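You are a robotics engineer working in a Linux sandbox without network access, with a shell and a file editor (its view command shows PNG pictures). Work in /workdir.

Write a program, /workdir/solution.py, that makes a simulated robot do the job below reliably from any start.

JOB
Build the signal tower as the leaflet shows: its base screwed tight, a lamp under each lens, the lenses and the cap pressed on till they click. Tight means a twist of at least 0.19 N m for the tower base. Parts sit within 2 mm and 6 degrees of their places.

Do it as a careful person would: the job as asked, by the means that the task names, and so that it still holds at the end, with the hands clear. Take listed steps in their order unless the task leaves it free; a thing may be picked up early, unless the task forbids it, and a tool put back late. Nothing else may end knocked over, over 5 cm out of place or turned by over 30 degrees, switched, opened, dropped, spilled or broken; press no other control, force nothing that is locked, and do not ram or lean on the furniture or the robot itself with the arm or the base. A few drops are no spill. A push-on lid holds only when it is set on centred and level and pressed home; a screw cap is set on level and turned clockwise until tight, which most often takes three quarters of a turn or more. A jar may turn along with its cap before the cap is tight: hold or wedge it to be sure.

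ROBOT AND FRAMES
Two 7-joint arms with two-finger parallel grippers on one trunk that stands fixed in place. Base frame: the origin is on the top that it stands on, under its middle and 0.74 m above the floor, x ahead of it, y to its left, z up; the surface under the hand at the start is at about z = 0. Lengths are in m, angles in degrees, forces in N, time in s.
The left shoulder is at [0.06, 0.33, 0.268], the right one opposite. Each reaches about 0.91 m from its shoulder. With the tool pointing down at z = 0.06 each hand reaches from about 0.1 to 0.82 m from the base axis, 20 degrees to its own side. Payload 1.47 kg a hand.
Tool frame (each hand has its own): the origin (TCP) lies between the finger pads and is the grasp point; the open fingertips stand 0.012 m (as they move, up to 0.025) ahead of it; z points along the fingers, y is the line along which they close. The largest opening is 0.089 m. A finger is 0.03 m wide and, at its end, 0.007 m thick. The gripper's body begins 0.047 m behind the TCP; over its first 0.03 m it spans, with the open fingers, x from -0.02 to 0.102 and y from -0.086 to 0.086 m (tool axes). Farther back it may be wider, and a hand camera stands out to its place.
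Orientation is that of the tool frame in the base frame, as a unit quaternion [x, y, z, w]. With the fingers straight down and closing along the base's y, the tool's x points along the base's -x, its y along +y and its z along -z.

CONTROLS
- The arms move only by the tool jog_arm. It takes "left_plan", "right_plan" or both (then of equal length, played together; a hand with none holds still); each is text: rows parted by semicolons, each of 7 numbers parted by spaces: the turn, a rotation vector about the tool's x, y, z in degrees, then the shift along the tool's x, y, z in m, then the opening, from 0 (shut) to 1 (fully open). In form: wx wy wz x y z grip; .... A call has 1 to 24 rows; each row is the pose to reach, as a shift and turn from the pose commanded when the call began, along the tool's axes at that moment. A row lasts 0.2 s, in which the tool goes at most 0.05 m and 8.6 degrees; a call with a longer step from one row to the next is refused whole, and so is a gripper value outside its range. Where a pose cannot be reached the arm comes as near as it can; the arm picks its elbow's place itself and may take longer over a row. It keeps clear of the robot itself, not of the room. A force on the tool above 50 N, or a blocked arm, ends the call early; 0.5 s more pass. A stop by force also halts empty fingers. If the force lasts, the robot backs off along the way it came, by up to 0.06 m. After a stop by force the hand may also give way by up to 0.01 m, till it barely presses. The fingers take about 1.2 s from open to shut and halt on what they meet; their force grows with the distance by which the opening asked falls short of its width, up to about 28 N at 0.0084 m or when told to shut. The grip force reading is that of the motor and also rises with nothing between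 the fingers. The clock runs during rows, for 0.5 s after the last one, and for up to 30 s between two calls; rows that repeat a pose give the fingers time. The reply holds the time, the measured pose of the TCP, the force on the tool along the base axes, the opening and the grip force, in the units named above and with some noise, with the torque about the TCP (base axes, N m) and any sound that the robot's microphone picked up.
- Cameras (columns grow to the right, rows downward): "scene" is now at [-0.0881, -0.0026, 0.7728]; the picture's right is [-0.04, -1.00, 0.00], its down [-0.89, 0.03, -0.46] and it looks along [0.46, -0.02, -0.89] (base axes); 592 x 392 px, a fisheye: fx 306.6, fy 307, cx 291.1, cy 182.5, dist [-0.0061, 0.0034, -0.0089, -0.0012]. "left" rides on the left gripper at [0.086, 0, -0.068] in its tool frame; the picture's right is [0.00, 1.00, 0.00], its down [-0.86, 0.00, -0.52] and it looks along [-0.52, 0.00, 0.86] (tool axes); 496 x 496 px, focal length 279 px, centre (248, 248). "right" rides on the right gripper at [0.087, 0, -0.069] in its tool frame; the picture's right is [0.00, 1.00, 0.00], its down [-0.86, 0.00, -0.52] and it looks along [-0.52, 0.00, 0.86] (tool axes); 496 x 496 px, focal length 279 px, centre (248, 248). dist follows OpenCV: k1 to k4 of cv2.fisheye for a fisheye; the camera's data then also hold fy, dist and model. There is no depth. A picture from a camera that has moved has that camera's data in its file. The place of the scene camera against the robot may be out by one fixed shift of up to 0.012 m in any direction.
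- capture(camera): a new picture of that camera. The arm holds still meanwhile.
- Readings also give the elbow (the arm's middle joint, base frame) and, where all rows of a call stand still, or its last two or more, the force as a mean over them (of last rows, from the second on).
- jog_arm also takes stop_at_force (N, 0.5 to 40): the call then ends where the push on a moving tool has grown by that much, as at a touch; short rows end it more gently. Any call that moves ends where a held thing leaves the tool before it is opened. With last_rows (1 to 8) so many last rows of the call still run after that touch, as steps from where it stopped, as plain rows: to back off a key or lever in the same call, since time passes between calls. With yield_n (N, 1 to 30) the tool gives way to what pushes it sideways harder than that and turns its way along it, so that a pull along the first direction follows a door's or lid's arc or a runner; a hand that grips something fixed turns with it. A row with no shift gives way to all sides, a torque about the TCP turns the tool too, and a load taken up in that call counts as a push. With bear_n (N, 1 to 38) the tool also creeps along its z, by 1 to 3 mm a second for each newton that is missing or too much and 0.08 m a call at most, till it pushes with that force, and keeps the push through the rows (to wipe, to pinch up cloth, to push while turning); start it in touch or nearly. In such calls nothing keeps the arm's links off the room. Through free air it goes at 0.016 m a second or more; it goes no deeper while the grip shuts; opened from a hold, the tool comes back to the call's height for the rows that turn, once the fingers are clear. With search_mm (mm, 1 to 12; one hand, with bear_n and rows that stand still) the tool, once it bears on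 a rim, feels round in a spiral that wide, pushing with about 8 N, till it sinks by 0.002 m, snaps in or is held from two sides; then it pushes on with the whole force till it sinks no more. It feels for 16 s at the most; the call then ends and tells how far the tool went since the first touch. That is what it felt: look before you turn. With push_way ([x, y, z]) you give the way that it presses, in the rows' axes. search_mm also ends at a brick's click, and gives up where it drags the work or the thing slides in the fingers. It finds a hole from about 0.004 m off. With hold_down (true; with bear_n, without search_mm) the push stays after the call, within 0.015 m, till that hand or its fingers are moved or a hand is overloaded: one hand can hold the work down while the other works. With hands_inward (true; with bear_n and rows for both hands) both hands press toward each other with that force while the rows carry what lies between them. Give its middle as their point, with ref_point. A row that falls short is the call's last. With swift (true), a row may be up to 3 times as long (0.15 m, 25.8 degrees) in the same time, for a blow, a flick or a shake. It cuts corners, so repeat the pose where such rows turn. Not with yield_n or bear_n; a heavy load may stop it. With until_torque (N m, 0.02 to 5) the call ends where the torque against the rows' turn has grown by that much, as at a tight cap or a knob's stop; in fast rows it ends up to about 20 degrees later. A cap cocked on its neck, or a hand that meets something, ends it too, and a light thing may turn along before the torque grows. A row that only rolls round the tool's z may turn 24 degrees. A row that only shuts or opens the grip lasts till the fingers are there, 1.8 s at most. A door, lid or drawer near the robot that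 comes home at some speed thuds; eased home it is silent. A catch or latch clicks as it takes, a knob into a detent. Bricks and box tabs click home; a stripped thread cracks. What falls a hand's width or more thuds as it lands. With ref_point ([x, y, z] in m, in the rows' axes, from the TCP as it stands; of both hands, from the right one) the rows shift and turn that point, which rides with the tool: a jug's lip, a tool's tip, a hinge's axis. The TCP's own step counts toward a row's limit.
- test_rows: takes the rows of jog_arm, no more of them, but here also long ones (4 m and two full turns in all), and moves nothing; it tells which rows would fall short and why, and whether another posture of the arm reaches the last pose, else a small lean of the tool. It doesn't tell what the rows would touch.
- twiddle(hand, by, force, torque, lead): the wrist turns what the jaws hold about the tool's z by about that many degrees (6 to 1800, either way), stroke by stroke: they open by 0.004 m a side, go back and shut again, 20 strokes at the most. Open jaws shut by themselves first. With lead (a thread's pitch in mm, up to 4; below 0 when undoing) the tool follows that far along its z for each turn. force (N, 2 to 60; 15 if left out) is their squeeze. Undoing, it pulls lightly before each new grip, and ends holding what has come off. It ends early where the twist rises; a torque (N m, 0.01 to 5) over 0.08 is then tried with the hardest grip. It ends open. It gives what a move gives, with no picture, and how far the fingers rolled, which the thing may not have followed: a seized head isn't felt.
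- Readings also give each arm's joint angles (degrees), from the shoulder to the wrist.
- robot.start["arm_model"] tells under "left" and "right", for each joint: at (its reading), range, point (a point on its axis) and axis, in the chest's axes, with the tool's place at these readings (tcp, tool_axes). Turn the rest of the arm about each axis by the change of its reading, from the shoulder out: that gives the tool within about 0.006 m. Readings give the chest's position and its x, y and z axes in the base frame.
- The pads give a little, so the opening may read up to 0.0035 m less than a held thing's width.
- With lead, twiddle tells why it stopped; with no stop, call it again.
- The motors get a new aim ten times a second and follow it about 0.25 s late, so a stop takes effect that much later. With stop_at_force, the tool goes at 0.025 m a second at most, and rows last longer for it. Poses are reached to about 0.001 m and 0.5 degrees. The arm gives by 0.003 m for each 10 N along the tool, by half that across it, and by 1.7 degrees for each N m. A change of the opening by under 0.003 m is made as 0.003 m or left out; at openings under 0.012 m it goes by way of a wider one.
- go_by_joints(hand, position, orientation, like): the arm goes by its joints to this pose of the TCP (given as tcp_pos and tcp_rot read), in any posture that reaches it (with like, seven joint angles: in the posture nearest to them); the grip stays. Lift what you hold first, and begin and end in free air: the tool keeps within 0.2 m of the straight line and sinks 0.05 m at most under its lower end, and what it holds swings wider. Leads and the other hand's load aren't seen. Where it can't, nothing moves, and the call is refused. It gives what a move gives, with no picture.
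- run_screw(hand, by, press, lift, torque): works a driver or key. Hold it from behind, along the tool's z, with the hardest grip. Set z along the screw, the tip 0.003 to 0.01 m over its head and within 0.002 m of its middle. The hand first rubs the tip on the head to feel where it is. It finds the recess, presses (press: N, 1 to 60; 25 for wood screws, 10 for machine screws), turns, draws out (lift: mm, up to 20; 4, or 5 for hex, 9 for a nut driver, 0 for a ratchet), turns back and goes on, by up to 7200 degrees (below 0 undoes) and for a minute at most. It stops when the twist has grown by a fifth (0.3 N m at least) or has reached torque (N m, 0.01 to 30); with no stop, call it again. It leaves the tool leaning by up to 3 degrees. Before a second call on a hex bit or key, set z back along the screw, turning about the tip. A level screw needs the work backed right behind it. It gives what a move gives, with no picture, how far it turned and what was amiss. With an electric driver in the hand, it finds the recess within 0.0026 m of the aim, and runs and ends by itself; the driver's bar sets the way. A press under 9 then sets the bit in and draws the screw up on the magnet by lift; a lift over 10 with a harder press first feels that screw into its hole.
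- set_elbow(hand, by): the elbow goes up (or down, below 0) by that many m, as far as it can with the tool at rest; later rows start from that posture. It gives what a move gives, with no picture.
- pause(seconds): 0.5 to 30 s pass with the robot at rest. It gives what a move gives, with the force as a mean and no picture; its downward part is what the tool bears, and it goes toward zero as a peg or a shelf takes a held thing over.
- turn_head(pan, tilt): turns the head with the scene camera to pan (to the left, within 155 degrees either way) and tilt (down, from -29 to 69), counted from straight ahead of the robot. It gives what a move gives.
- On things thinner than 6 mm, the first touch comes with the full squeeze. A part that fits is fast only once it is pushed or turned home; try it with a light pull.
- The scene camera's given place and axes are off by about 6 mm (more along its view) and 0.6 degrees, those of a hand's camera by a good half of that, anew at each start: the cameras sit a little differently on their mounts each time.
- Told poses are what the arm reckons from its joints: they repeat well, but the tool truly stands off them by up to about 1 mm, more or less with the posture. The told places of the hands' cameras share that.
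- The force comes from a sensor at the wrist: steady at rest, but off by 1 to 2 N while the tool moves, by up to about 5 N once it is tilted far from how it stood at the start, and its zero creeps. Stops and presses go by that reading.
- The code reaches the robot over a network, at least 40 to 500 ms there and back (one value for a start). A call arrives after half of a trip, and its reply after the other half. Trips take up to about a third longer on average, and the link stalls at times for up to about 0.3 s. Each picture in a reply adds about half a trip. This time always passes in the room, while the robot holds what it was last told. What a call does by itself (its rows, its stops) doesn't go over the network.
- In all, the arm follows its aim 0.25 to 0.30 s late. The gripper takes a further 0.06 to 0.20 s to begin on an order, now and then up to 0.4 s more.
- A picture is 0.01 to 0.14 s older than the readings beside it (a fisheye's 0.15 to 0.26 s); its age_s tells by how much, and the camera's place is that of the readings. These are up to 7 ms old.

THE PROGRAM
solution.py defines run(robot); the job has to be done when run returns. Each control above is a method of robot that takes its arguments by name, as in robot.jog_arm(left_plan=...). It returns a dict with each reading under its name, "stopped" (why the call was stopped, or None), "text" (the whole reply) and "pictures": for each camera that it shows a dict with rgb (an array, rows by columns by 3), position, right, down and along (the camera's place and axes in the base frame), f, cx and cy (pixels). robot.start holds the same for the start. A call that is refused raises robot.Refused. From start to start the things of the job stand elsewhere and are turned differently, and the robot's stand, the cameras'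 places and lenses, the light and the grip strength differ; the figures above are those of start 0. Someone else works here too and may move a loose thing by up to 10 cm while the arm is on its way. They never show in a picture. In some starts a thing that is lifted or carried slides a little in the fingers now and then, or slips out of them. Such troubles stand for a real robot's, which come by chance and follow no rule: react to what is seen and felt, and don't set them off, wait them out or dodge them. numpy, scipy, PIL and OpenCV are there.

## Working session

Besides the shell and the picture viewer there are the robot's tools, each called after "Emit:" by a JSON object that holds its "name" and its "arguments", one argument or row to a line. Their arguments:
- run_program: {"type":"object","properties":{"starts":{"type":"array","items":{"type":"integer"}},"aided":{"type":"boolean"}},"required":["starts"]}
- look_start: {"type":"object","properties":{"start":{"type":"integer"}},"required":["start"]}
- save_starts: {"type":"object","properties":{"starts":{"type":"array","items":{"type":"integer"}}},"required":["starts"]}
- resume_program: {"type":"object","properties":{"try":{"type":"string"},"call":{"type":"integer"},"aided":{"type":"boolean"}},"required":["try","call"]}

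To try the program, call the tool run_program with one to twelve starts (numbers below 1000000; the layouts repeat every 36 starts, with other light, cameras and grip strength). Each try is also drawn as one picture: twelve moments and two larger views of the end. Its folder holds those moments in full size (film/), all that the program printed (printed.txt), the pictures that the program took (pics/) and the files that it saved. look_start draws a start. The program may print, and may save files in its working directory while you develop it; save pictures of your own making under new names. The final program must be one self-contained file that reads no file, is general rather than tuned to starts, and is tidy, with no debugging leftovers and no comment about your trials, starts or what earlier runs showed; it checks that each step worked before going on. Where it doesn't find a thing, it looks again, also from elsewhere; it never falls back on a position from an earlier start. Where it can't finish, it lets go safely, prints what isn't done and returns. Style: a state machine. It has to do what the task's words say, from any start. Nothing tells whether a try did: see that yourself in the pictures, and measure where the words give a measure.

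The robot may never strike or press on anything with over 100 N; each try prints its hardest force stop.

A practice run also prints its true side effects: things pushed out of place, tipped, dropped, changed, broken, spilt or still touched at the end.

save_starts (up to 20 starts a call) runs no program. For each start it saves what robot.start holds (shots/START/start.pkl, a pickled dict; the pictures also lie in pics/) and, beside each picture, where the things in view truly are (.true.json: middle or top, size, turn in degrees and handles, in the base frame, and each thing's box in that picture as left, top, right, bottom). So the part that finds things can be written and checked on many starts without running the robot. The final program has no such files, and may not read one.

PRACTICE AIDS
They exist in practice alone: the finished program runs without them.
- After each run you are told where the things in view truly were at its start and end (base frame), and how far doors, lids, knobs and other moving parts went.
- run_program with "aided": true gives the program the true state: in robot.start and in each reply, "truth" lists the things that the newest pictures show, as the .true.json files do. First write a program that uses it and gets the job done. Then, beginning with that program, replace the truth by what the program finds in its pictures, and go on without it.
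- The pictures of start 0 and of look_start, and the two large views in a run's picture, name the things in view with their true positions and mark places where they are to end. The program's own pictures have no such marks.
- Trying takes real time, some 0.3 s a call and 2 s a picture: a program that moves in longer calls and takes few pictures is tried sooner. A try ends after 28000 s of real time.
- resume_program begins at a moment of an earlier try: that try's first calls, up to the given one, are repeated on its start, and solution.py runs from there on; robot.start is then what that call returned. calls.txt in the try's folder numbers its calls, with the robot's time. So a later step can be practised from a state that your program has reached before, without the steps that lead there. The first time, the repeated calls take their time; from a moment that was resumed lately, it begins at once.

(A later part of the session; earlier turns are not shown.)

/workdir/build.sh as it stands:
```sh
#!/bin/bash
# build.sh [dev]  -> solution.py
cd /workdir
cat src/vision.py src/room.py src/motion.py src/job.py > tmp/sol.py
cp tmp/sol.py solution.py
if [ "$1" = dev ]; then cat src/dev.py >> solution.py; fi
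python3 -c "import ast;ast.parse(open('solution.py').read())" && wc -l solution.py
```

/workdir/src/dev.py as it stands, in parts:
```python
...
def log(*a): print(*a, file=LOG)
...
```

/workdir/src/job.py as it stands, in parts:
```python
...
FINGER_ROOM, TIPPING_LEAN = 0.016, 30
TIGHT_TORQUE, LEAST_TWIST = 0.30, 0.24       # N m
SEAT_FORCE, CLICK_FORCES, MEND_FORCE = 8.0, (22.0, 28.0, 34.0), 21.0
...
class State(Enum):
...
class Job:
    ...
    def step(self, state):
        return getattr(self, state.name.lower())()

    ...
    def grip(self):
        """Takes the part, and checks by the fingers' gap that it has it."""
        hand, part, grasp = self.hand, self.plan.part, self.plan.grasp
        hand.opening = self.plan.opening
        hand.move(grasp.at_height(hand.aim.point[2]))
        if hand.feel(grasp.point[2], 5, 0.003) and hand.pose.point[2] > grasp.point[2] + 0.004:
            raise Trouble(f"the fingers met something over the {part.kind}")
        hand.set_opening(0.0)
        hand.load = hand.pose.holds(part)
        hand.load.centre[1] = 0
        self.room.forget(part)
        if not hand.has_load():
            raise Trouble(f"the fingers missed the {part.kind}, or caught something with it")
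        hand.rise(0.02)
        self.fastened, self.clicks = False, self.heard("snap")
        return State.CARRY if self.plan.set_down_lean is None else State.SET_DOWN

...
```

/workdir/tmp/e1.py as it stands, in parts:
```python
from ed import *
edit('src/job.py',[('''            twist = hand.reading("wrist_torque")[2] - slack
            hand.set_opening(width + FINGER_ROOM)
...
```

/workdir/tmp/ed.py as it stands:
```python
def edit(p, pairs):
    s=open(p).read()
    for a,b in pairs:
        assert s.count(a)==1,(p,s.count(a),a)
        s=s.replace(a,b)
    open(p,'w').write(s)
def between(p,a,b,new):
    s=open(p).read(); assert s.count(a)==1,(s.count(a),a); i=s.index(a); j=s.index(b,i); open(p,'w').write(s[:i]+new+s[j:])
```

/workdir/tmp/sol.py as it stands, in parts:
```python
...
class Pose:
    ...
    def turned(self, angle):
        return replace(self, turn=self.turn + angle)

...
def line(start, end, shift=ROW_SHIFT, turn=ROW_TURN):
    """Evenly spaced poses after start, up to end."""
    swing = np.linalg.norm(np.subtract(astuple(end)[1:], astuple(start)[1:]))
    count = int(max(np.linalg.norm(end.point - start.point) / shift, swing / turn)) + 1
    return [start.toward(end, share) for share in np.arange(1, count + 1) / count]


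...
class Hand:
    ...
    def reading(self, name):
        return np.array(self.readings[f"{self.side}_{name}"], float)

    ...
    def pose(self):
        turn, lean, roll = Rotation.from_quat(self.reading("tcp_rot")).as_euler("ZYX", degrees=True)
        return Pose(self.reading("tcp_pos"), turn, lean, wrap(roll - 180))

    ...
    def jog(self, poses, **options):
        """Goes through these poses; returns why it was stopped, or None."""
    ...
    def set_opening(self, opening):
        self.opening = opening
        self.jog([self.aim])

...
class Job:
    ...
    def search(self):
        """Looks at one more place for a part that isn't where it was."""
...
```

```bash
cd /workdir && cat src/motion.py; cat src/dev.py
```

```text
# ---------------------------------------------------------------------------- the hands

FULL_GAP, SHOULDER_HEIGHT, WRIST_LENGTH = 0.0888, 0.268, 0.247
NEAREST_WRIST, FARTHEST_WRIST, TRUNK_ROOM, WIDEST_TURN = 0.212, 0.60, 0.12, 130
ROW_SHIFT, ROW_TURN, ROWS_A_CALL = 0.03, 8.0, 24
SIDE_GIVE, PUSH_STEP = 0.00035, 0.0012       # m for each N from the side; m down
MOST_DRIFT = 0.004
WIDE_VIEW = 0.33            # from this height a camera sees mostly table
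PARK_POSTURE = [35, -40, -20, 135, -12, 80, 20]

# A finger's back, from its pad and its tip; the camera's housing, in the tool's x and z.
FINGER_PROFILE = ((0, 0), (0.007, 0), (0.010, 0.010), (0.013, 0.020), (0.018, 0.040), (0.030, 0.048), (0.045, 0.056))
CAMERA_PROFILE = ((0.10, -0.066), (0.11, -0.088), (0.095, -0.098), (0.06, -0.11))


class Trouble(Exception):
    """A move or a check went wrong; the message says what."""


@dataclass(frozen=True, eq=False)
class Pose:
    """A pose of the tool: its camera lies toward the azimuth turn, and it leans to that side."""
    point: np.ndarray
    turn: float
    lean: float = 0.0
    roll: float = 0.0

    @property
    def axes(self):
        return Rotation.from_euler("ZYX", [self.turn, self.lean, self.roll + 180], degrees=True).as_matrix()

    @property
    def wrist(self):
        return self.to_base([0, 0, -WRIST_LENGTH])

    def to_base(self, local):
        return self.point + np.asarray(local) @ self.axes.T

    def shifted(self, shift):
        return replace(self, point=self.point + shift)

    def turned(self, angle):
        return replace(self, turn=self.turn + angle)

    def at_height(self, z):
        return replace(self, point=np.r_[self.point[:2], z])

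    def toward(self, other, share):
        return Pose(*(a + share * (b - a) for a, b in zip(astuple(self), astuple(other))))

    def wound_like(self, turn):
        """The same pose, with its turn counted within half a turn of this one."""
        return replace(self, turn=turn + wrap(self.turn - turn))

    def with_point(self, local, point):
        """This pose, shifted so that a point of the tool's frame comes to the given point."""
        return self.shifted(point - self.to_base(local))

    def holds(self, part):
        """The part in the tool's frame."""
        return part.moved((part.centre - self.point) @ self.axes, part.axis @ self.axes)

    def carries(self, load):
        """A part given in the tool's frame, in the base frame."""
        return load.moved(self.to_base(load.centre), self.axes @ load.axis)


def line(start, end, shift=ROW_SHIFT, turn=ROW_TURN):
    """Evenly spaced poses after start, up to end."""
    swing = np.linalg.norm(np.subtract(astuple(end)[1:], astuple(start)[1:]))
    count = int(max(np.linalg.norm(end.point - start.point) / shift, swing / turn)) + 1
    return [start.toward(end, share) for share in np.arange(1, count + 1) / count]


def tip_reach(gap):
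    """How far the fingertips stand ahead of the TCP at this opening."""
    return float(np.interp(gap, [0, 0.018, 0.036, 0.05, 0.0707, 0.0888],
                           [0.0245, 0.0254, 0.0245, 0.0231, 0.0186, 0.012]))


def hand_points(*gaps):
    """Points on the hand's surface in the tool's frame, with the fingers at each of these openings."""
    points = [(x, side * (gap / 2 + out), tip_reach(gap) - back) for gap in gaps for side in (1, -1)
              for x in np.linspace(-0.015, 0.015, 5) for out, back in FINGER_PROFILE]
    points += [(x, y, -0.047) for x in np.linspace(-0.02, 0.104, 7) for y in np.linspace(-0.045, 0.045, 5)]
    points += [(x, y, z) for x, z in CAMERA_PROFILE for y in (-0.015, 0.015)]
    points += [(-0.056, y, z) for y in (-0.02, 0.02) for z in (-0.085, -0.12)]
    wrist = [circle(np.array([0, 0, z]), 0.05 if z > -0.19 else 0.06, count=12) for z in np.arange(-0.08, -0.31, -0.04)]
    return np.vstack([points] + wrist)


class Hand:
    """One arm with its gripper and camera."""

    def __init__(self, side, robot, readings):
        self.side, self.robot, self.readings = side, robot, readings
        self.shoulder = PEDESTALS[side] + SHOULDER_HEIGHT * UP
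        self.sign = np.sign(self.shoulder[1])
        self.parking = Pose(np.array([0.30, 0.40 * self.sign, 0.34]), 0.0)
        self.mount = np.zeros(6)
        self.tints = []             # of the wood in its camera's wide views
        self.opening = FULL_GAP
        self.load = None            # the held part, in the tool's frame
        self.aim = self.pose        # the commanded pose, from which rows count
        self.free_force = self.reading("ft_force")      # what it read when it last stood in free air
        self.heard = ""

    def reading(self, name):
        return np.array(self.readings[f"{self.side}_{name}"], float)

    @property
    def gap(self):
        return float(self.reading("finger_gap"))

    @property
    def pose(self):
        turn, lean, roll = Rotation.from_quat(self.reading("tcp_rot")).as_euler("ZYX", degrees=True)
        return Pose(self.reading("tcp_pos"), turn, lean, wrap(roll - 180))

    def call(self, control, **arguments):
        """Runs a control of the robot and keeps its readings and sounds."""
        try:
            reply = getattr(self.robot, control)(**arguments)
        except self.robot.Refused as refusal:
            raise Trouble(f"{control} was refused: {refusal}") from refusal
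        self.readings.update(reply)
        self.heard += reply["text"].partition("heard:")[2].partition("\n")[0]
        return reply

    def look(self):
        picture = self.call("capture", camera=self.side)["pictures"][self.side]
        if picture["position"][2] > WIDE_VIEW or not self.tints:
            self.tints.append(wood_tint(picture["rgb"]))
        return View(picture, np.median(self.tints, axis=0), self.mount, self.gap, holding=self.load is not None)

    def drive(self, control, **arguments):
        """Runs a control that picks its own way."""
        stopped = self.call(control, hand=self.side, **arguments)["stopped"]
        self.aim = self.pose
        return stopped

    def jog(self, poses, **options):
        """Goes through these poses; returns why it was stopped, or None."""
        for first in range(0, len(poses), ROWS_A_CALL):
            part, axes = poses[first:first + ROWS_A_CALL], self.aim.axes
            rows = [np.r_[Rotation.from_matrix(axes.T @ pose.axes).as_rotvec(degrees=True),
                          (pose.point - self.aim.point) @ axes, self.opening / FULL_GAP] for pose in part]
            plan = ";".join(" ".join(f"{value:.6f}" for value in row) for row in rows)
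            stopped = self.call("jog_arm", **{f"{self.side}_plan": plan}, **options)["stopped"]
            self.aim = self.pose if stopped else part[-1]
            if stopped:
                return stopped
        return None

    def way_to(self, pose, shift=ROW_SHIFT):
        return line(self.unwound(self.aim), self.unwound(pose), shift)

    def follow(self, poses):
        """Goes through these poses in free air and checks that it has arrived."""
        goal = poses[-1]
        for _ in range(3):
            stopped = self.jog(poses + [goal] * 2)
            if stopped:
                raise Trouble(f"the {self.side} arm was stopped: {stopped.partition(';')[0]}")
            here = self.pose.wound_like(goal.turn)
            if max(np.linalg.norm(here.point - goal.point), np.linalg.norm(here.wrist - goal.wrist) / 2) < 0.0018:
                self.aim, self.free_force = goal.toward(here, 0.25), self.reading("ft_force")
                return
            self.aim = here
            poses = self.way_to(goal)
        raise Trouble(f"the {self.side} arm fell short")

    def move(self, pose):
        self.follow(self.way_to(pose))

    def rise(self, height):
        self.move(self.aim.shifted(height * UP))

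    def feel(self, z, force=3.0, pace=0.0008):
        """Goes gently down to this height; tells whether it met something on the way."""
        goal = self.aim.at_height(z)
        if not self.jog(self.way_to(goal, pace), stop_at_force=force):
            return False
        self.aim = goal.at_height(self.pose.point[2])
        return True

    def push(self, z, force):
        """Pushes down with this force, to this height at most, and eases off again.

        It goes step by step and gives way to the side, so a chamfer can guide it and the tower isn't levered.
        """
        start = self.aim.point
        for _ in range(40):
            felt = self.reading("ft_force") - self.free_force
            if felt[2] > force or self.pose.point[2] < z + 0.001 or apart(self.aim.point, start) > MOST_DRIFT:
                break
            if self.jog([self.aim.shifted(np.r_[SIDE_GIVE * felt[:2], -PUSH_STEP])] * 3):
                break
        self.ease()

    def ease(self):
        """Takes the load off the arm by commanding the place where the tool really is."""
        goal = replace(self.aim, point=self.pose.point)
        self.jog(self.way_to(goal, 0.002) + [goal] * 2)

    def set_opening(self, opening):
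        self.opening = opening
        self.jog([self.aim])

    def load_width(self):
        return self.load.width([0, 1, 0])

    def has_load(self):
        """Whether the fingers stand as wide as the part that they should hold."""
        return self.load is not None and -0.004 < self.gap - self.load_width() < 0.0012

    def points(self):
        """Points on the hand and on what it holds, in the tool's frame."""
        points = hand_points(self.gap)
        return points if self.load is None else np.vstack([points, self.load.outline()])

    def outward(self, pose):
        """The turn at which the wrist's last joint is in the middle of its range."""
        return azimuth(pose.wrist - self.shoulder)

    def unwound(self, pose):
        return pose.wound_like(self.outward(pose))

    def strain(self, pose):
        """A cost that grows as the pose nears the limits of the arm."""
        reach = np.linalg.norm(pose.wrist - self.shoulder)
        turn = abs(wrap(pose.turn - self.outward(pose)))
        straight_wrist = max(-pose.lean - 15, 0) * max(np.cos(np.radians(turn)) + 0.45, 0)
        from_trunk = np.linalg.norm(np.linspace(self.shoulder[:2], pose.wrist[:2], 12), axis=1).min()
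        return ((turn / 70) ** 2 + 10 * max(turn - WIDEST_TURN, 0) + straight_wrist
                + 40 * max(-self.sign * pose.point[1], 0) + 1000 * max(TRUNK_ROOM - from_trunk, 0)
                + 4000 * max(NEAREST_WRIST - reach, 0) + 4000 * max(reach - FARTHEST_WRIST, 0))

    def travel(self, goal, clearance):
        """Goes to the goal, up and over whatever stands in the way; it stays above what stands there."""
        points = self.points()
        goal = goal.shifted(np.clip(clearance.depth(goal.to_base(points), min(MARGINS)), 0, 0.2) * UP)
        start, goal = self.unwound(self.aim), self.unwound(goal)
        way = [start] + line(start, goal, ROW_SHIFT / 2, ROW_TURN / 2)
        needed = []
        for pose in way:
            clear = clearance.depth(pose.to_base(points), 0.016) + 0.015
            room = np.sqrt(max(NEAREST_WRIST ** 2 - apart(pose.wrist, self.shoulder) ** 2, 0))
            folded = room + SHOULDER_HEIGHT - pose.wrist[2] if room else 0
            needed.append(pose.point[2] + max(clear, folded, 0))
        needed = ndimage.maximum_filter1d(np.minimum(needed, 0.42), 3)
        heights = np.minimum(np.maximum.accumulate(needed), np.maximum.accumulate(needed[::-1])[::-1])
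        corners = [pose.at_height(z) for pose, z in zip(way, heights)]
        corners = [start] + corners[:-1:2] + [corners[-1], goal]
        self.follow([pose for a, b in zip(corners, corners[1:]) for pose in line(a, b, 1.5 * ROW_SHIFT, 8.4)])

    def park(self):
        """Goes to the parking place by its joints, which also brings the elbow up and out."""
        self.drive("go_by_joints", position=self.parking.point.tolist(), like=PARK_POSTURE,
                   orientation=Rotation.from_matrix(self.parking.axes).as_quat().tolist())

    def withdraw(self):
        """Rises above all that may stand on the table, and parks."""
        start = self.unwound(self.aim)
        lifted = start.shifted(0.04 * UP)
        high = replace(start, point=np.array([min(start.point[0], 0.38), start.point[1], 0.36]))
        self.jog(line(start, lifted) + line(lifted, high))
        self.park()


# ======================================================================= development harness
import pickle, time, traceback
np.set_printoptions(suppress=True, precision=1, linewidth=220)
LOG = open("log.txt", "w", buffering=1)
def log(*a): print(*a, file=LOG)
_KN = {'plug-in lamp':'lamp','tower cap':'cap','tower base':'base','green lens':'green','blue lens':'blue','red lens':'red','orange lens':'orange','weighted tower foot':'foot'}
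class Spy:
    def __init__(s, robot):
        s.robot, s.n, s.job, s.Refused, s.start, s.state = robot, 0, None, robot.Refused, robot.start, ""
    def __getattr__(s, name):
        def call(**k):
            s.n += 1
            try: r = getattr(s.robot, name)(**k)
            except s.robot.Refused as e:
                log(f" #{s.n} {name} REFUSED {e}"); raise
            h = s.job.hand; side = k.get("hand") or k.get("camera") or ("left" if "left_plan" in k else "right")
            if name == "capture":
                h = [x for x in s.job.hands if x.side == side][0]
                load = h.load and (h.load.kind, h.load.centre, h.load.axis)
                p = dict(r["pictures"][side]); ok, p["rgb"] = cv2.imencode(".png", p["rgb"])
                pickle.dump(dict(pic=p, truth=r.get("truth"), side=side, tints=list(h.tints), mount=h.mount, gap=h.gap, load=load, state=s.state, tower=list(s.job.room.tower),
                                 pos=h.reading("tcp_pos"), rot=h.reading("tcp_rot")), open(f"v{s.n:04d}.pkl", "wb"))
                extra = ""
                for t in r.get("truth") or []:
                    if t["name"] in _KN:
                        c = np.array(t["centre"])
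                        if h.load is not None and _KN[t["name"]] == h.load.kind and np.linalg.norm(c - h.pose.to_base(h.load.centre)) < 0.02:
                            extra += f" HELD true-believed {((c - h.pose.point) @ h.pose.axes - h.load.centre) * 1000} tilt {t['tilt']}"
                        elif s.job.room.foot and apart(c, s.job.room.foot.centre) < 0.03 and s.state in ("INSPECT", "EXAMINE", "CARRY") and (c[2] > s.job.room.tower_top() - 0.03 or t['tilt'] or 'foot' in t['name']):
                            extra += f" {_KN[t['name']]}{np.round(c * 1000).astype(int).tolist()}" + (f"T{t['tilt']}" if t['tilt'] else "") + (f"y{t['yaw']:.0f}" if 'foot' in t['name'] else "")
                log(f" #{s.n} look {side}{extra}")
            else:
                text = [x[:300] for x in r["text"].split("\n") if x.strip() and not x.startswith(("left_", "right_", "chest", "head", "time_s", "left joints", "right joints"))]
                opts = {a: b for a, b in k.items() if "plan" not in a and a not in ("hand", "like", "orientation", "position")}
                rows = k.get(side + "_plan", "").count(";") + 1
                if side + "_tcp_pos" in r:
                    ax = Rotation.from_quat(r[side + "_tcp_rot"]).as_matrix()
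                    log(f" #{s.n} t{r['time_s']:.0f} {name[:3]} {side[0]} r{rows} {opts or ''} p{np.array(r[side + '_tcp_pos']) * 1000} y{wrap(azimuth(ax[:, 1]) + 90):.0f} l{-np.degrees(np.arcsin(ax[2, 0])):.0f} F{np.array(r[side + '_ft_force'])} Tz{r[side + '_wrist_torque'][2]:.2f} g{r[side + '_finger_gap'] * 1000:.1f} e{r[side + '_elbow'][2] * 100:.0f}",
                        np.round(r[side + "_joint angles"]).astype(int).tolist() if rows > 6 or name != "jog_arm" else "", text or "")
                else: log(f" #{s.n} {name}", {a: b for a, b in r.items()})
            return r
        return call
LAST, _tri = [], triangulate
def triangulate(*a):
    LAST.append(_tri(*a)); return LAST[-1]
import zlib, base64
def enc(x):
    if isinstance(x, State): return None
    if isinstance(x, Hand): return x.side
    if isinstance(x, (Part, Foot, Pose, Plan)): return {"__c": type(x).__name__, **{k: enc(v) for k, v in vars(x).items()}}
    if isinstance(x, list): return [enc(v) for v in x]
    return x
def dec(x):
    if isinstance(x, dict) and "__c" in x: return globals()[x["__c"]](**{k: dec(v) for k, v in x.items() if k != "__c"})
    if isinstance(x, list): return [dec(v) for v in x]
    return x
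def snapshot(s, state):
    d = dict(state=state.name, n=s.spy.n, hand=s.hands.index(s.hand), part_index=next((i for i, p in enumerate(s.room.parts) if s.plan and p is s.plan.part), None),
             job={k: enc(v) for k, v in vars(s).items() if k not in ("hands", "hand", "room", "spy", "first")},
             room={k: enc(v) for k, v in vars(s.room).items() if k != "places"},
             readings={k: v for k, v in s.hand.readings.items() if k not in ("pictures", "truth", "arm_model")},
             hands=[{k: enc(v) for k, v in vars(h).items() if k in ("tints", "mount", "opening", "load", "aim", "heard", "free_force")} for h in s.hands])
    open(f"s{s.spy.n:04d}_{state.name}.bin", "wb").write(zlib.compress(pickle.dumps(d), 3))
SNAP = None
class DevJob(Job):
    first = None
    def step(s, state):
        if s.first: state, s.first = s.first, None
        if state.name not in ("CHOOSE", "PREPARE"): snapshot(s, state)
        s.spy.state = state.name
        log(f"== {state.name} {s.wanted if len(s.room.tower) < 10 else ''} #{s.spy.n}")
        t = time.process_time()
        try: nxt = Job.step(s, state)
        except Trouble as e:
            log("!! TROUBLE", e); print(f"#{s.spy.n}", end=" "); raise
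        if state.name in ("SURVEY", "SEARCH") or (state.name == "APPROACH" and nxt.name != "GRIP"):
            log("   parts", [(p.kind, np.round(p.centre * 1000).astype(int).tolist(), "U" if p.upright else f"L{azimuth(p.axis):.0f}" if p.lying else "I", round(float(p.quality), 2)) for p in s.room.parts])
        if state.name == "SURVEY":
            cv2.imwrite("map.png", np.uint8(np.clip(np.sqrt(s.room.heights() / 0.2), 0, 1) * 255).T[::-1, ::-1]); cv2.imwrite("map_sorts.png", (s.room.sorts * 28).T[::-1, ::-1])
        if state.name == "CALIBRATE": log("   mounts", [np.r_[h.mount[:3] * 1000, np.degrees(h.mount[3:]) * 10] for h in s.hands])
        if state.name == "APPROACH": log("   part", s.plan.part.kind, s.plan.part.centre * 1000, s.plan.part.axis, f"cost {s.plan.cost:.0f} lean {s.plan.grasp.lean} down {s.plan.set_down_lean} ->", nxt.name)
        if state.name == "CARRY": log("   axis", s.room.foot.centre * 1000)
        if state.name == "INSPECT": log("   found", LAST and (LAST[-1] and (LAST[-1].kind, LAST[-1].centre * 1000)), "axis", s.room.foot.centre * 1000, "->", nxt.name)
        if time.process_time() - t > 3: log("   cpu", round(time.process_time() - t, 1))
        return nxt
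def run(robot):
    spy = Spy(robot)
    if SNAP: d = pickle.loads(zlib.decompress(base64.b64decode(SNAP))); spy.start = d["readings"]
    job = spy.job = DevJob(spy); job.spy = spy
    if SNAP:
        vars(job).update({k: dec(v) for k, v in d["job"].items()}); vars(job.room).update({k: dec(v) for k, v in d["room"].items()})
        for h, e in zip(job.hands, d["hands"]): vars(h).update({k: dec(v) for k, v in e.items()})
        job.hand, job.first, spy.n = job.hands[d["hand"]], State[d["state"]], d["n"]
        if d["part_index"] is not None: job.plan.part = job.room.parts[d["part_index"]]
        for plan in [job.plan] * bool(job.plan) + job.failed_plans: plan.hand = job.hands[plan.hand == "right"]
        if "experiment" in globals() and not experiment(job): return
    try: job.run()
    except Exception: traceback.print_exc(); log(traceback.format_exc())
    print("calls", spy.n, "time", job.hand.readings["time_s"])
```

```bash
cd /workdir && cat > tmp/t45.py <<'E'
import re,glob,sys
for f in sorted(glob.glob('/workdir/runs/0[3456]*/log.txt')):
    L=open(f).read().split('\n')
    for i,l in enumerate(L):
        if 'until_torque' in l and i+1<len(L) and ' r3 ' in L[i+1]:
            g=lambda s:(float(re.search(r' y(-?\d+)',s)[1]),float(re.search(r'Tz(-?[\d.]+)',s)[1]),re.search(r'F\[[^\]]*\]',s)[0])
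            a,b,c=g(L[i-1]),g(l),g(L[i+1])
            tw=[x for x in L[i-4:i] if 'twi ' in x]
            rolled=re.search(r'rolled: ([\d.]+)',tw[0])[1] if tw else None
            row=re.search(r'row (\d+)',l)
            print(f[14:-8],'rolled',rolled,'slack',a[1],a[2],'turn',(a[0]-b[0])%360,'row',row and row[1],'Tz',b[1],'then',(b[0]-c[0])%360,c[1],c[2])
E
python3 tmp/t45.py | cut -c1-170
```

```text
054_start1026 rolled 1030.0 slack 0.04 F[-0.2 -2.9  0.1] turn 4.0 row 3 Tz -0.25 then 2.0 0.33 F[-0.3 -0.3  0.3]
059_start121 rolled 1064.0 slack 0.0 F[-0.2  1.4  2.9] turn 6.0 row 3 Tz -0.24 then 2.0 0.34 F[-0.4 -0.4  0.2]
061_start2016 rolled 1010.0 slack 0.01 F[-0.2  0.   0.4] turn 9.0 row 4 Tz -0.11 then 2.0 0.33 F[-0.3 -0.2  0.2]
061_start2017 rolled 21.0 slack 0.0 F[-2.4 -0.7  0.4] turn 8.0 row 4 Tz -0.22 then 1.0 0.35 F[-0.4 -0.5 -0.1]
061_start2018 rolled 21.0 slack -0.05 F[1.9 1.6 2.3] turn 7.0 row 3 Tz -0.19 then 1.0 0.34 F[-0.2 -0.6  0.1]
061_start2019 rolled 30.0 slack -0.02 F[-2.4  0.6  1.1] turn 6.0 row 3 Tz -0.24 then 2.0 0.33 F[-0.4 -0.8 -0.3]
061_start2020 rolled 1050.0 slack -0.13 F[3.2 4.  3.1] turn 6.0 row 3 Tz -0.22 then 1.0 0.34 F[-0.6 -0.6 -0.2]
061_start2021 rolled 1030.0 slack -0.04 F[1.5 2.4 2.4] turn 4.0 row 3 Tz -0.29 then 2.0 0.35 F[-0.1  0.1  0.1]
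061_start2022 rolled 1029.0 slack 0.01 F[-0.1 -1.3 -0.3] turn 5.0 row 3 Tz -0.25 then 2.0 0.36 F[-0.3 -1.2 -0.2]
061_start2023 rolled 21.0 slack 0.03 F[ 0.4  0.  -0.4] turn 8.0 row 4 Tz -0.27 then 2.0 0.35 F[-0.2 -0.3 -0.1]
061_start2024 rolled 1080.0 slack -0.08 F[4.  3.7 1. ] turn 2.0 row 3 Tz -0.22 then 2.0 0.34 F[-0.4 -0.1  0.1]
061_start2025 rolled 2.0 slack 0.02 F[ 0.1 -2.2  0.4] turn 9.0 row 4 Tz -0.27 then 2.0 0.35 F[-0.9  0.   0.2]
061_start2026 rolled 1048.0 slack -0.01 F[-0.1 -0.1  0.2] turn 6.0 row 3 Tz -0.27 then 1.0 0.32 F[-0.3 -0.5  0. ]
061_start2027 rolled 20.0 slack 0.03 F[0.4 0.5 0.4] turn 8.0 row 4 Tz -0.22 then 2.0 0.36 F[-0.2 -0.2  0. ]
062_start2028 rolled 1038.0 slack 0.0 F[ 0.2 -0.1  0.2] turn 8.0 row 4 Tz -0.27 then 1.0 0.35 F[-0.2 -0.5  0.3]
062_start2029 rolled 1063.0 slack 0.01 F[ 0.3 -0.2  0.3] turn 9.0 row 4 Tz -0.11 then 2.0 0.33 F[-0.2 -0.3  0.2]
062_start2030 rolled 1040.0 slack 0.02 F[-1.5 -2.4  0.2] turn 15.0 row 7 Tz -0.29 then 2.0 0.34 F[-1.2 -1.   0.1]
062_start2031 rolled 1029.0 slack 0.01 F[-0.1  0.   0.5] turn 4.0 row 3 Tz -0.29 then 2.0 0.34 F[-0.8 -0.6  0.2]
062_start2032 rolled 1031.0 slack 0.0 F[1.3 3.4 3.6] turn 5.0 row 3 Tz -0.31 then 1.0 0.35 F[-0.3 -0.4  0. ]
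062_start2033 rolled 1050.0 slack -0.02 F[-0.1 -0.1  0.4] turn 6.0 row 3 Tz -0.13 then 2.0 0.34 F[-0.3 -0.1  0.4]
062_start2034 rolled 1019.0 slack 0.03 F[-1.8 -2.3 -0.6] turn 7.0 row 3 Tz -0.22 then 2.0 0.34 F[-0.7 -0.3 -0.6]
062_start2035 rolled 31.0 slack -0.05 F[1.3 1.9 0.6] turn 6.0 row 3 Tz -0.29 then 2.0 0.33 F[-0.1 -0.3  0. ]
062_start2036 rolled 1019.0 slack 0.05 F[-0.1  0.   0.1] turn 7.0 row 3 Tz -0.28 then 2.0 0.36 F[-0.4 -0.5  0.1]
062_start2037 rolled 1019.0 slack 0.04 F[-2.  -1.   0.1] turn 6.0 row 3 Tz -0.23 then 2.0 0.35 F[-0.3 -0.6 -0.1]
062_start2038 rolled 1029.0 slack 0.08 F[-1.7 -4.8 -0.2] turn 13.0 row 7 Tz -0.26 then 1.0 0.38 F[ 1.6 -4.5 -0.5]
062_start2039 rolled 1031.0 slack 0.05 F[-0.9 -3.2  0.1] turn 5.0 row 3 Tz -0.28 then 2.0 0.34 F[-0.3 -1.   0. ]
063_start2040 rolled 1019.0 slack 0.01 F[ 0.2 -0.5  0.9] turn 5.0 row 3 Tz -0.15 then 3.0 0.35 F[-0.1 -1.   0.4]
063_start2041 rolled 1049.0 slack 0.01 F[-0.1  0.   0.3] turn 6.0 row 3 Tz -0.29 then 3.0 0.35 F[-0.6 -0.8  0.1]
063_start2042 rolled 1031.0 slack -0.03 F[ 2.5  1.8 -0.1] turn 4.0 row 3 Tz -0.29 then 2.0 0.33 F[-0.4 -0.3 -0.1]
063_start2043 rolled 1030.0 slack 0.07 F[-2.7 -2.7  0. ] turn 11.0 row 5 Tz -0.21 then 2.0 0.53 F[ 0.3 -2.2 -0.1]
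063_start2044 rolled 1030.0 slack 0.0 F[-0.3  0.3  0.2] turn 5.0 row 3 Tz -0.25 then 2.0 0.34 F[-0.3 -0.5 -0.1]
063_start2045 rolled 1028.0 slack 0.05 F[-2.2 -2.1  0.3] turn 13.0 row 6 Tz -0.27 then 1.0 0.98 F[-1.1 -1.1  0.5]
063_start2046 rolled 1029.0 slack -0.01 F[-0.1  0.   0. ] turn 4.0 row 3 Tz -0.31 then 2.0 0.33 F[-0.5 -0.4 -0.1]
063_start2047 rolled 1047.0 slack 0.0 F[ 0.   0.3 -0.2] turn 4.0 row 3 Tz -0.33 then 2.0 0.35 F[-0.4 -0.1 -0.3]
063_start2048 rolled 10.0 slack 0.0 F[-0.3  0.1  0.1] turn 13.0 row 6 Tz -0.22 then 2.0 0.32 F[-0.5 -0.5  0.1]
063_start2049 rolled 1019.0 slack 0.01 F[-0.5  0.4  0. ] turn 6.0 row 3 Tz -0.27 then 2.0 0.37 F[-0.4 -0.4 -0.5]
063_start2050 rolled 1053.0 slack 0.03 F[-1.5 -3.   0.3] turn 6.0 row 3 Tz -0.31 then 2.0 0.32 F[-0.7  0.2  0.5]
063_start2051 rolled 1032.0 slack 0.13 F[-3.5 -3.3  1.9] turn 20.0 row 8 Tz -0.08 then 1.0 0.87 F[-1.  -1.9  0.1]
```

```bash
cd /workdir && export OMP_NUM_THREADS=1 && PYTHONPATH=tmp python3 - <<'E'
from ed import *
edit('src/job.py',[('''            hand.set_opening(0.0)
            hand.jog(line(pose, pose.turned(-59), turn=3), bear_n=12, until_torque=TIGHT_TORQUE)
''','''            hand.set_opening(0.0)
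            missing = TIGHT_TORQUE + slack - hand.reading("wrist_torque")[2]
            hand.jog(line(pose, pose.turned(-59), turn=3), bear_n=12, until_torque=max(float(missing), 0.05))
'''),('TIGHT_TORQUE, LEAST_TWIST = 0.30, 0.24','TIGHT_TORQUE, LEAST_TWIST = 0.28, 0.25')])
E
cat resume.sh; ls runs/063_start2051/*SCREW* runs/063_start2045/*SCREW*; cat > tmp/exp_screw.py <<'E'
def experiment(job):
    job.step(State.SCREW); job.step(State.INSPECT); print("twist", job.twist, job.room.tower); return False
E
grep -n "SCREW" runs/063_start2051/log.txt runs/063_start2045/log.txt
```

```text
#!/bin/bash
# resume.sh RUN CALL [experiment.py] : dev build that goes on from the snapshot at that call
cd /workdir; ./build.sh dev
f=$(ls -t runs/$1/s$(printf %04d $2)_*.bin | head -1); echo $f
echo "SNAP = '$(base64 -w0 $f)'" >> solution.py
[ -n "$3" ] && cat $3 >> solution.py
true
runs/063_start2045/s0065_SCREW.bin
runs/063_start2051/s0064_SCREW.bin
runs/063_start2051/log.txt:79:== SCREW base #64
runs/063_start2045/log.txt:80:== SCREW base #65
```

```bash
cd /workdir && ./resume.sh 063_start2051 64 tmp/exp_screw.py && tail -5 solution.py | cut -c1-200; sed -n 60,68p runs/063_start2051/calls.txt | cut -c1-150
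```

```text
1935 solution.py
runs/063_start2051/s0064_SCREW.bin
    except Exception: traceback.print_exc(); log(traceback.format_exc())
    print("calls", spy.n, "time", job.hand.readings["time_s"])
SNAP = 'eF7sXQeAFMW23V0WFsxZnllExZwThkIwo5jFrISFBclBUAyYEBQDuDwz5vAxK+aAAiYUBUXFiLPL7AIqyjO8Z+RX59xdVV3d0zNz5v8nu7O3bt06p+6pW9U9PWOrp3Rft0J9XVzfYWLL4SN6jKitn9jyxC4nHNq9fmLloPqunSZW1/UY1Lu+a8XEVYb0GDbi
def experiment(job):
    job.step(State.SCREW); job.step(State.INSPECT); print("twist", job.twist, job.room.tower); return False
60 126.5 s jog_arm
61 127.8 s jog_arm
62 129.6 s jog_arm
63 131.0 s jog_arm
64 132.5 s jog_arm
65 134.4 s jog_arm
66 138.3 s jog_arm
67 214.4 s twiddle
68 218.3 s jog_arm
```

Emit:
{"name": "resume_program", "arguments": {
  "try": "063_start2051",
  "call": 64,
  "aided": true
}}

```text
start 2051: the program ran to its end; ended at 241 s after 15 calls; force stops 0; side effects: none; picture: runs/064_start2051/film.png
truly, at the start (base frame, m): weighted tower foot middle [0.223, -0.013, 0.017], turned -178.0 degrees; plug-in lamp middle [0.369, 0.163, 0.02], turned 110.0 degrees; plug-in lamp middle [0.273, 0.159, 0.02], turned -59.0 degrees; plug-in lamp middle [0.408, 0.329, 0.009], turned -169.0 degrees; plug-in lamp middle [0.405, 0.158, 0.02], turned -90.0 degrees; tower base middle [0.149, 0.21, 0.02], turned -62.0 degrees; green lens middle [0.408, -0.225, 0.022], turned -70.0 degrees; blue lens middle [0.334, -0.249, 0.026], turned -13.0 degrees; orange lens middle [0.332, -0.179, 0.026], turned 90.0 degrees; red lens middle [0.25, -0.261, 0.026], turned 90.0 degrees; tower cap middle [0.325, 0.225, 0.014], turned 14.0 degrees; lamp tray middle [0.321, 0.2, 0.007], turned -90.0 degrees; signal tower leaflet middle [0.561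, -0.01, 0.133], turned -90.0 degrees; box of wood screws middle [0.733, 0.126, 0.17], turned -91.0 degrees; box of terminals middle [0.748, 0.265, 0.165], turned -89.0 degrees; lens tray middle [0.291, -0.22, 0.006], turned -90.0 degrees
truly, at the end (base frame, m): weighted tower foot middle [0.223, -0.013, 0.017], turned -178.0 degrees; tower base middle [0.223, -0.013, 0.04], turned -67.0 degrees; green lens middle [0.408, -0.225, 0.022], turned -70.0 degrees; blue lens middle [0.334, -0.249, 0.026], turned -13.0 degrees; orange lens middle [0.332, -0.179, 0.026], turned 90.0 degrees; red lens middle [0.25, -0.261, 0.026], turned 90.0 degrees; tower cap middle [0.325, 0.225, 0.014], turned 14.0 degrees; lens tray middle [0.291, -0.22, 0.006], turned -90.0 degrees; lamp tray middle [0.321, 0.2, 0.007], turned -90.0 degrees; signal tower leaflet middle [0.561, -0.01, 0.133], turned -90.0 degrees
twist 0.31 ['base']
```

```bash
cd /workdir && cut -c1-300 runs/064_start2051/log.txt; grep -A12 "== SCREW" runs/063_start2051/log.txt | cut -c1-300; ./resume.sh 063_start2045 65 tmp/exp_screw.py
```

```text
== SCREW base #64
 #65 t134 jog l r5  p[224.5 -12.1 105.6] y-40 l0 F[ 0.1 -0.1 -0.2] Tz-0.01 g65.7 e57  
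 #66 t138 jog l r16 {'stop_at_force': 5} p[225.  -12.3  60.1] y-40 l-0 F[ 0.1 -0.1  0. ] Tz0.00 g65.7 e56 [66, 2, -1, 147, 0, 31, 25] 
 #67 t215 twi l r1 {'by': 1320, 'force': 25, 'torque': 0.15, 'lead': 2.5} p[222.7 -12.7  53.7] y-147 l1 F[ 0.  -0.1 -0.1] Tz0.00 g73.9 e56 [37, 3, 28, 147, -4, 31, -79] ['fingers rolled: 1031.0', 'strokes: 8', 'stopped: the twist at the wrist rose to the torque asked for']
 #68 t219 jog l r16  p[225.5 -12.2  52.1] y-40 l0 F[ 0.2 -0.2  0.1] Tz0.00 g66.0 e56 [40, 3, 24, 147, -3, 30, 26] 
 #69 t221 jog l r1  p[224.4 -13.9  52.9] y-40 l0 F[-3.3 -1.3  2.5] Tz0.04 g50.2 e56  
 #70 t223 jog l r20 {'bear_n': 12, 'until_torque': 0.24000000000000002} p[224.4 -14.1  52.8] y-44 l0 F[ 0.3 -0.2  0.7] Tz-0.24 g49.5 e56 [40, 3, 24, 147, -2, 30, 22] ['stopped in row 3 (left hand): the torque grew by the amount asked; the commanded pose is now the measured one']
 #71 t224 jog l r3  p[224.4 -14.1  52.8] y-46 l0 F[-0.3 -0.9 -0.1] Tz0.31 g49.5 e56  
 #72 t225 jog l r1  p[224.4 -14.1  52.8] y-46 l0 F[ 0.2 -0.1  0. ] Tz0.00 g65.7 e56  
 #73 t228 jog l r11  p[223.4 -13.8 359.5] y-46 l0 F[-0.2  0.  -0.4] Tz0.00 g65.7 e56 [39, -20, 20, 114, 7, 85, 12] 
 #74 t231 go_ l r1  p[300.6 398.8 340.5] y-0 l-0 F[ 0.2 -0.1  0.1] Tz0.00 g65.7 e49 [23, -51, -23, 134, -17, 94, 6] 
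== INSPECT base #74
 #75 t237 jog l r20  p[226.5 -11.9 115.8] y-0 l0 F[ 0.  -0.1  0.1] Tz0.00 g74.9 e56 [39, -7, 25, 144, 5, 42, 60] 
 #76 t238 jog l r3  p[224.4 -11.4 116.7] y-0 l0 F[ 0.2 -0.3  0.1] Tz0.00 g74.9 e56  
 #77 look left foot[223, -13, 17]y-178 base[223, -13, 40]
 #78 t241 jog l r7  p[150.7 -11.4 122.2] y-0 l0 F[ 0.1 -0.3  0.2] Tz-0.01 g74.9 e56 [45, -15, 30, 150, 11, 44, 66] 
 #79 look left foot[223, -13, 17]y-178 base[223, -13, 40]
   found ('base', array([223.8, -12.5,  39.7])) axis [224.8 -12.4   0. ] -> CHOOSE
== SCREW base #64
 #65 t134 jog l r5  p[224.4 -12.7 105.5] y-40 l0 F[ 0.2  0.1 -0.1] Tz-0.01 g65.7 e56  
 #66 t138 jog l r16 {'stop_at_force': 5} p[225.  -12.3  60. ] y-40 l-0 F[ 0.1 -0.1 -0.1] Tz0.00 g65.7 e56 [66, 2, -1, 147, 0, 31, 24] 
 #67 t214 twi l r1 {'by': 1320, 'force': 25, 'torque': 0.15, 'lead': 2.5} p[223.  -13.   53.7] y-147 l1 F[ 0.  -0.2  0.1] Tz0.00 g73.9 e56 [37, 3, 28, 147, -4, 30, -79] ['fingers rolled: 1032.0', 'strokes: 8', 'stopped: the twist at the wrist rose to the torque asked for']
 #68 t218 jog l r16  p[224.7 -12.3  52.3] y-40 l0 F[ 0.2 -0.2 -0.1] Tz0.00 g66.0 e56 [40, 3, 24, 148, -2, 30, 26] 
 #69 t220 jog l r1  p[223.6 -13.5  52.9] y-40 l0 F[-3.5 -3.3  1.9] Tz0.13 g50.2 e56  
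 #70 t224 jog l r20 {'bear_n': 12, 'until_torque': 0.3} p[224.7 -16.   52.1] y-60 l-0 F[ 0.1 -0.4  0.4] Tz-0.08 g49.2 e56 [39, 4, 25, 147, -2, 30, 6] ['stopped in row 8 (left hand): the torque grew by the amount asked; the commanded pose is now the measured one']
 #71 t225 jog l r3  p[224.7 -16.1  52.1] y-61 l-0 F[-1.  -1.9  0.1] Tz0.87 g49.2 e56  
 #72 t227 jog l r1  p[224.6 -16.1  52. ] y-63 l-0 F[ 0.2 -0.1  0. ] Tz0.00 g66.0 e56  
 #73 t230 jog l r11  p[225.4 -15.1 360.3] y-63 l-0 F[ 0.3 -0.1  0.1] Tz0.00 g66.0 e56 [38, -20, 21, 114, 7, 85, -5] 
 #74 t232 go_ l r1  p[300.6 399.2 340.6] y-0 l-0 F[ 0.2 -0.2  0. ] Tz0.00 g66.0 e49 [23, -51, -23, 134, -17, 94, 7] 
== INSPECT base #74
 #75 t238 jog l r20  p[224.3 -11.9 116.1] y0 l-0 F[ 0.  -0.2  0.3] Tz0.00 g75.2 e56 [38, -8, 26, 145, 5, 42, 61] 
1935 solution.py
runs/063_start2045/s0065_SCREW.bin
```

Emit:
{"name": "resume_program", "arguments": {
  "try": "063_start2045",
  "call": 65,
  "aided": true
}}

```text
start 2045: the program ran to its end; ended at 237 s after 15 calls; force stops 0; side effects: none; picture: runs/065_start2045/film.png
truly, at the start (base frame, m): weighted tower foot middle [0.347, -0.019, 0.017], turned 1.0 degrees; plug-in lamp middle [0.389, 0.314, 0.016], turned -159.0 degrees; plug-in lamp middle [0.3, 0.269, 0.02], turned 113.0 degrees; plug-in lamp middle [0.374, 0.179, 0.02], turned -91.0 degrees; plug-in lamp middle [0.208, 0.194, 0.02], turned 63.0 degrees; tower base middle [0.225, 0.314, 0.02], turned 121.0 degrees; green lens middle [0.407, -0.228, 0.022], turned -87.0 degrees; blue lens middle [0.25, -0.179, 0.026], turned 90.0 degrees; orange lens middle [0.332, -0.179, 0.026], turned 90.0 degrees; red lens middle [0.304, -0.268, 0.026], turned 41.0 degrees; tower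 cap middle [0.366, 0.236, 0.014], turned 90.0 degrees; signal tower leaflet middle [0.561, -0.01, 0.133], turned -90.0 degrees; box of crimp lugs middle [0.738, -0.015, 0.2], turned -91.0 degrees; lamp tray middle [0.321, 0.2, 0.007], turned -90.0 degrees; box of terminals middle [0.748, -0.169, 0.215], turned -90.0 degrees; lens tray middle [0.291, -0.22, 0.006], turned -90.0 degrees
truly, at the end (base frame, m): weighted tower foot middle [0.347, -0.019, 0.017], turned 1.0 degrees; plug-in lamp middle [0.389, 0.314, 0.016], turned -159.0 degrees; plug-in lamp middle [0.3, 0.269, 0.02], turned 113.0 degrees; plug-in lamp middle [0.374, 0.179, 0.02], turned -91.0 degrees; plug-in lamp middle [0.208, 0.194, 0.02], turned 63.0 degrees; tower base middle [0.347, -0.019, 0.04], turned 68.0 degrees; green lens middle [0.407, -0.228, 0.022], turned -87.0 degrees; blue lens middle [0.25, -0.179, 0.026], turned 90.0 degrees; orange lens middle [0.332, -0.179, 0.026], turned 90.0 degrees; red lens middle [0.304, -0.268, 0.026], turned 41.0 degrees; tower cap middle [0.366, 0.236, 0.014], turned 90.0 degrees; lens tray middle [0.291, -0.22, 0.006], turned -90.0 degrees; lamp tray middle [0.321, 0.2, 0.007], turned -90.0 degrees; signal tower leaflet middle [0.561, -0.01, 0.133], turned -90.0 degrees
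twist 0.31 ['base']
```

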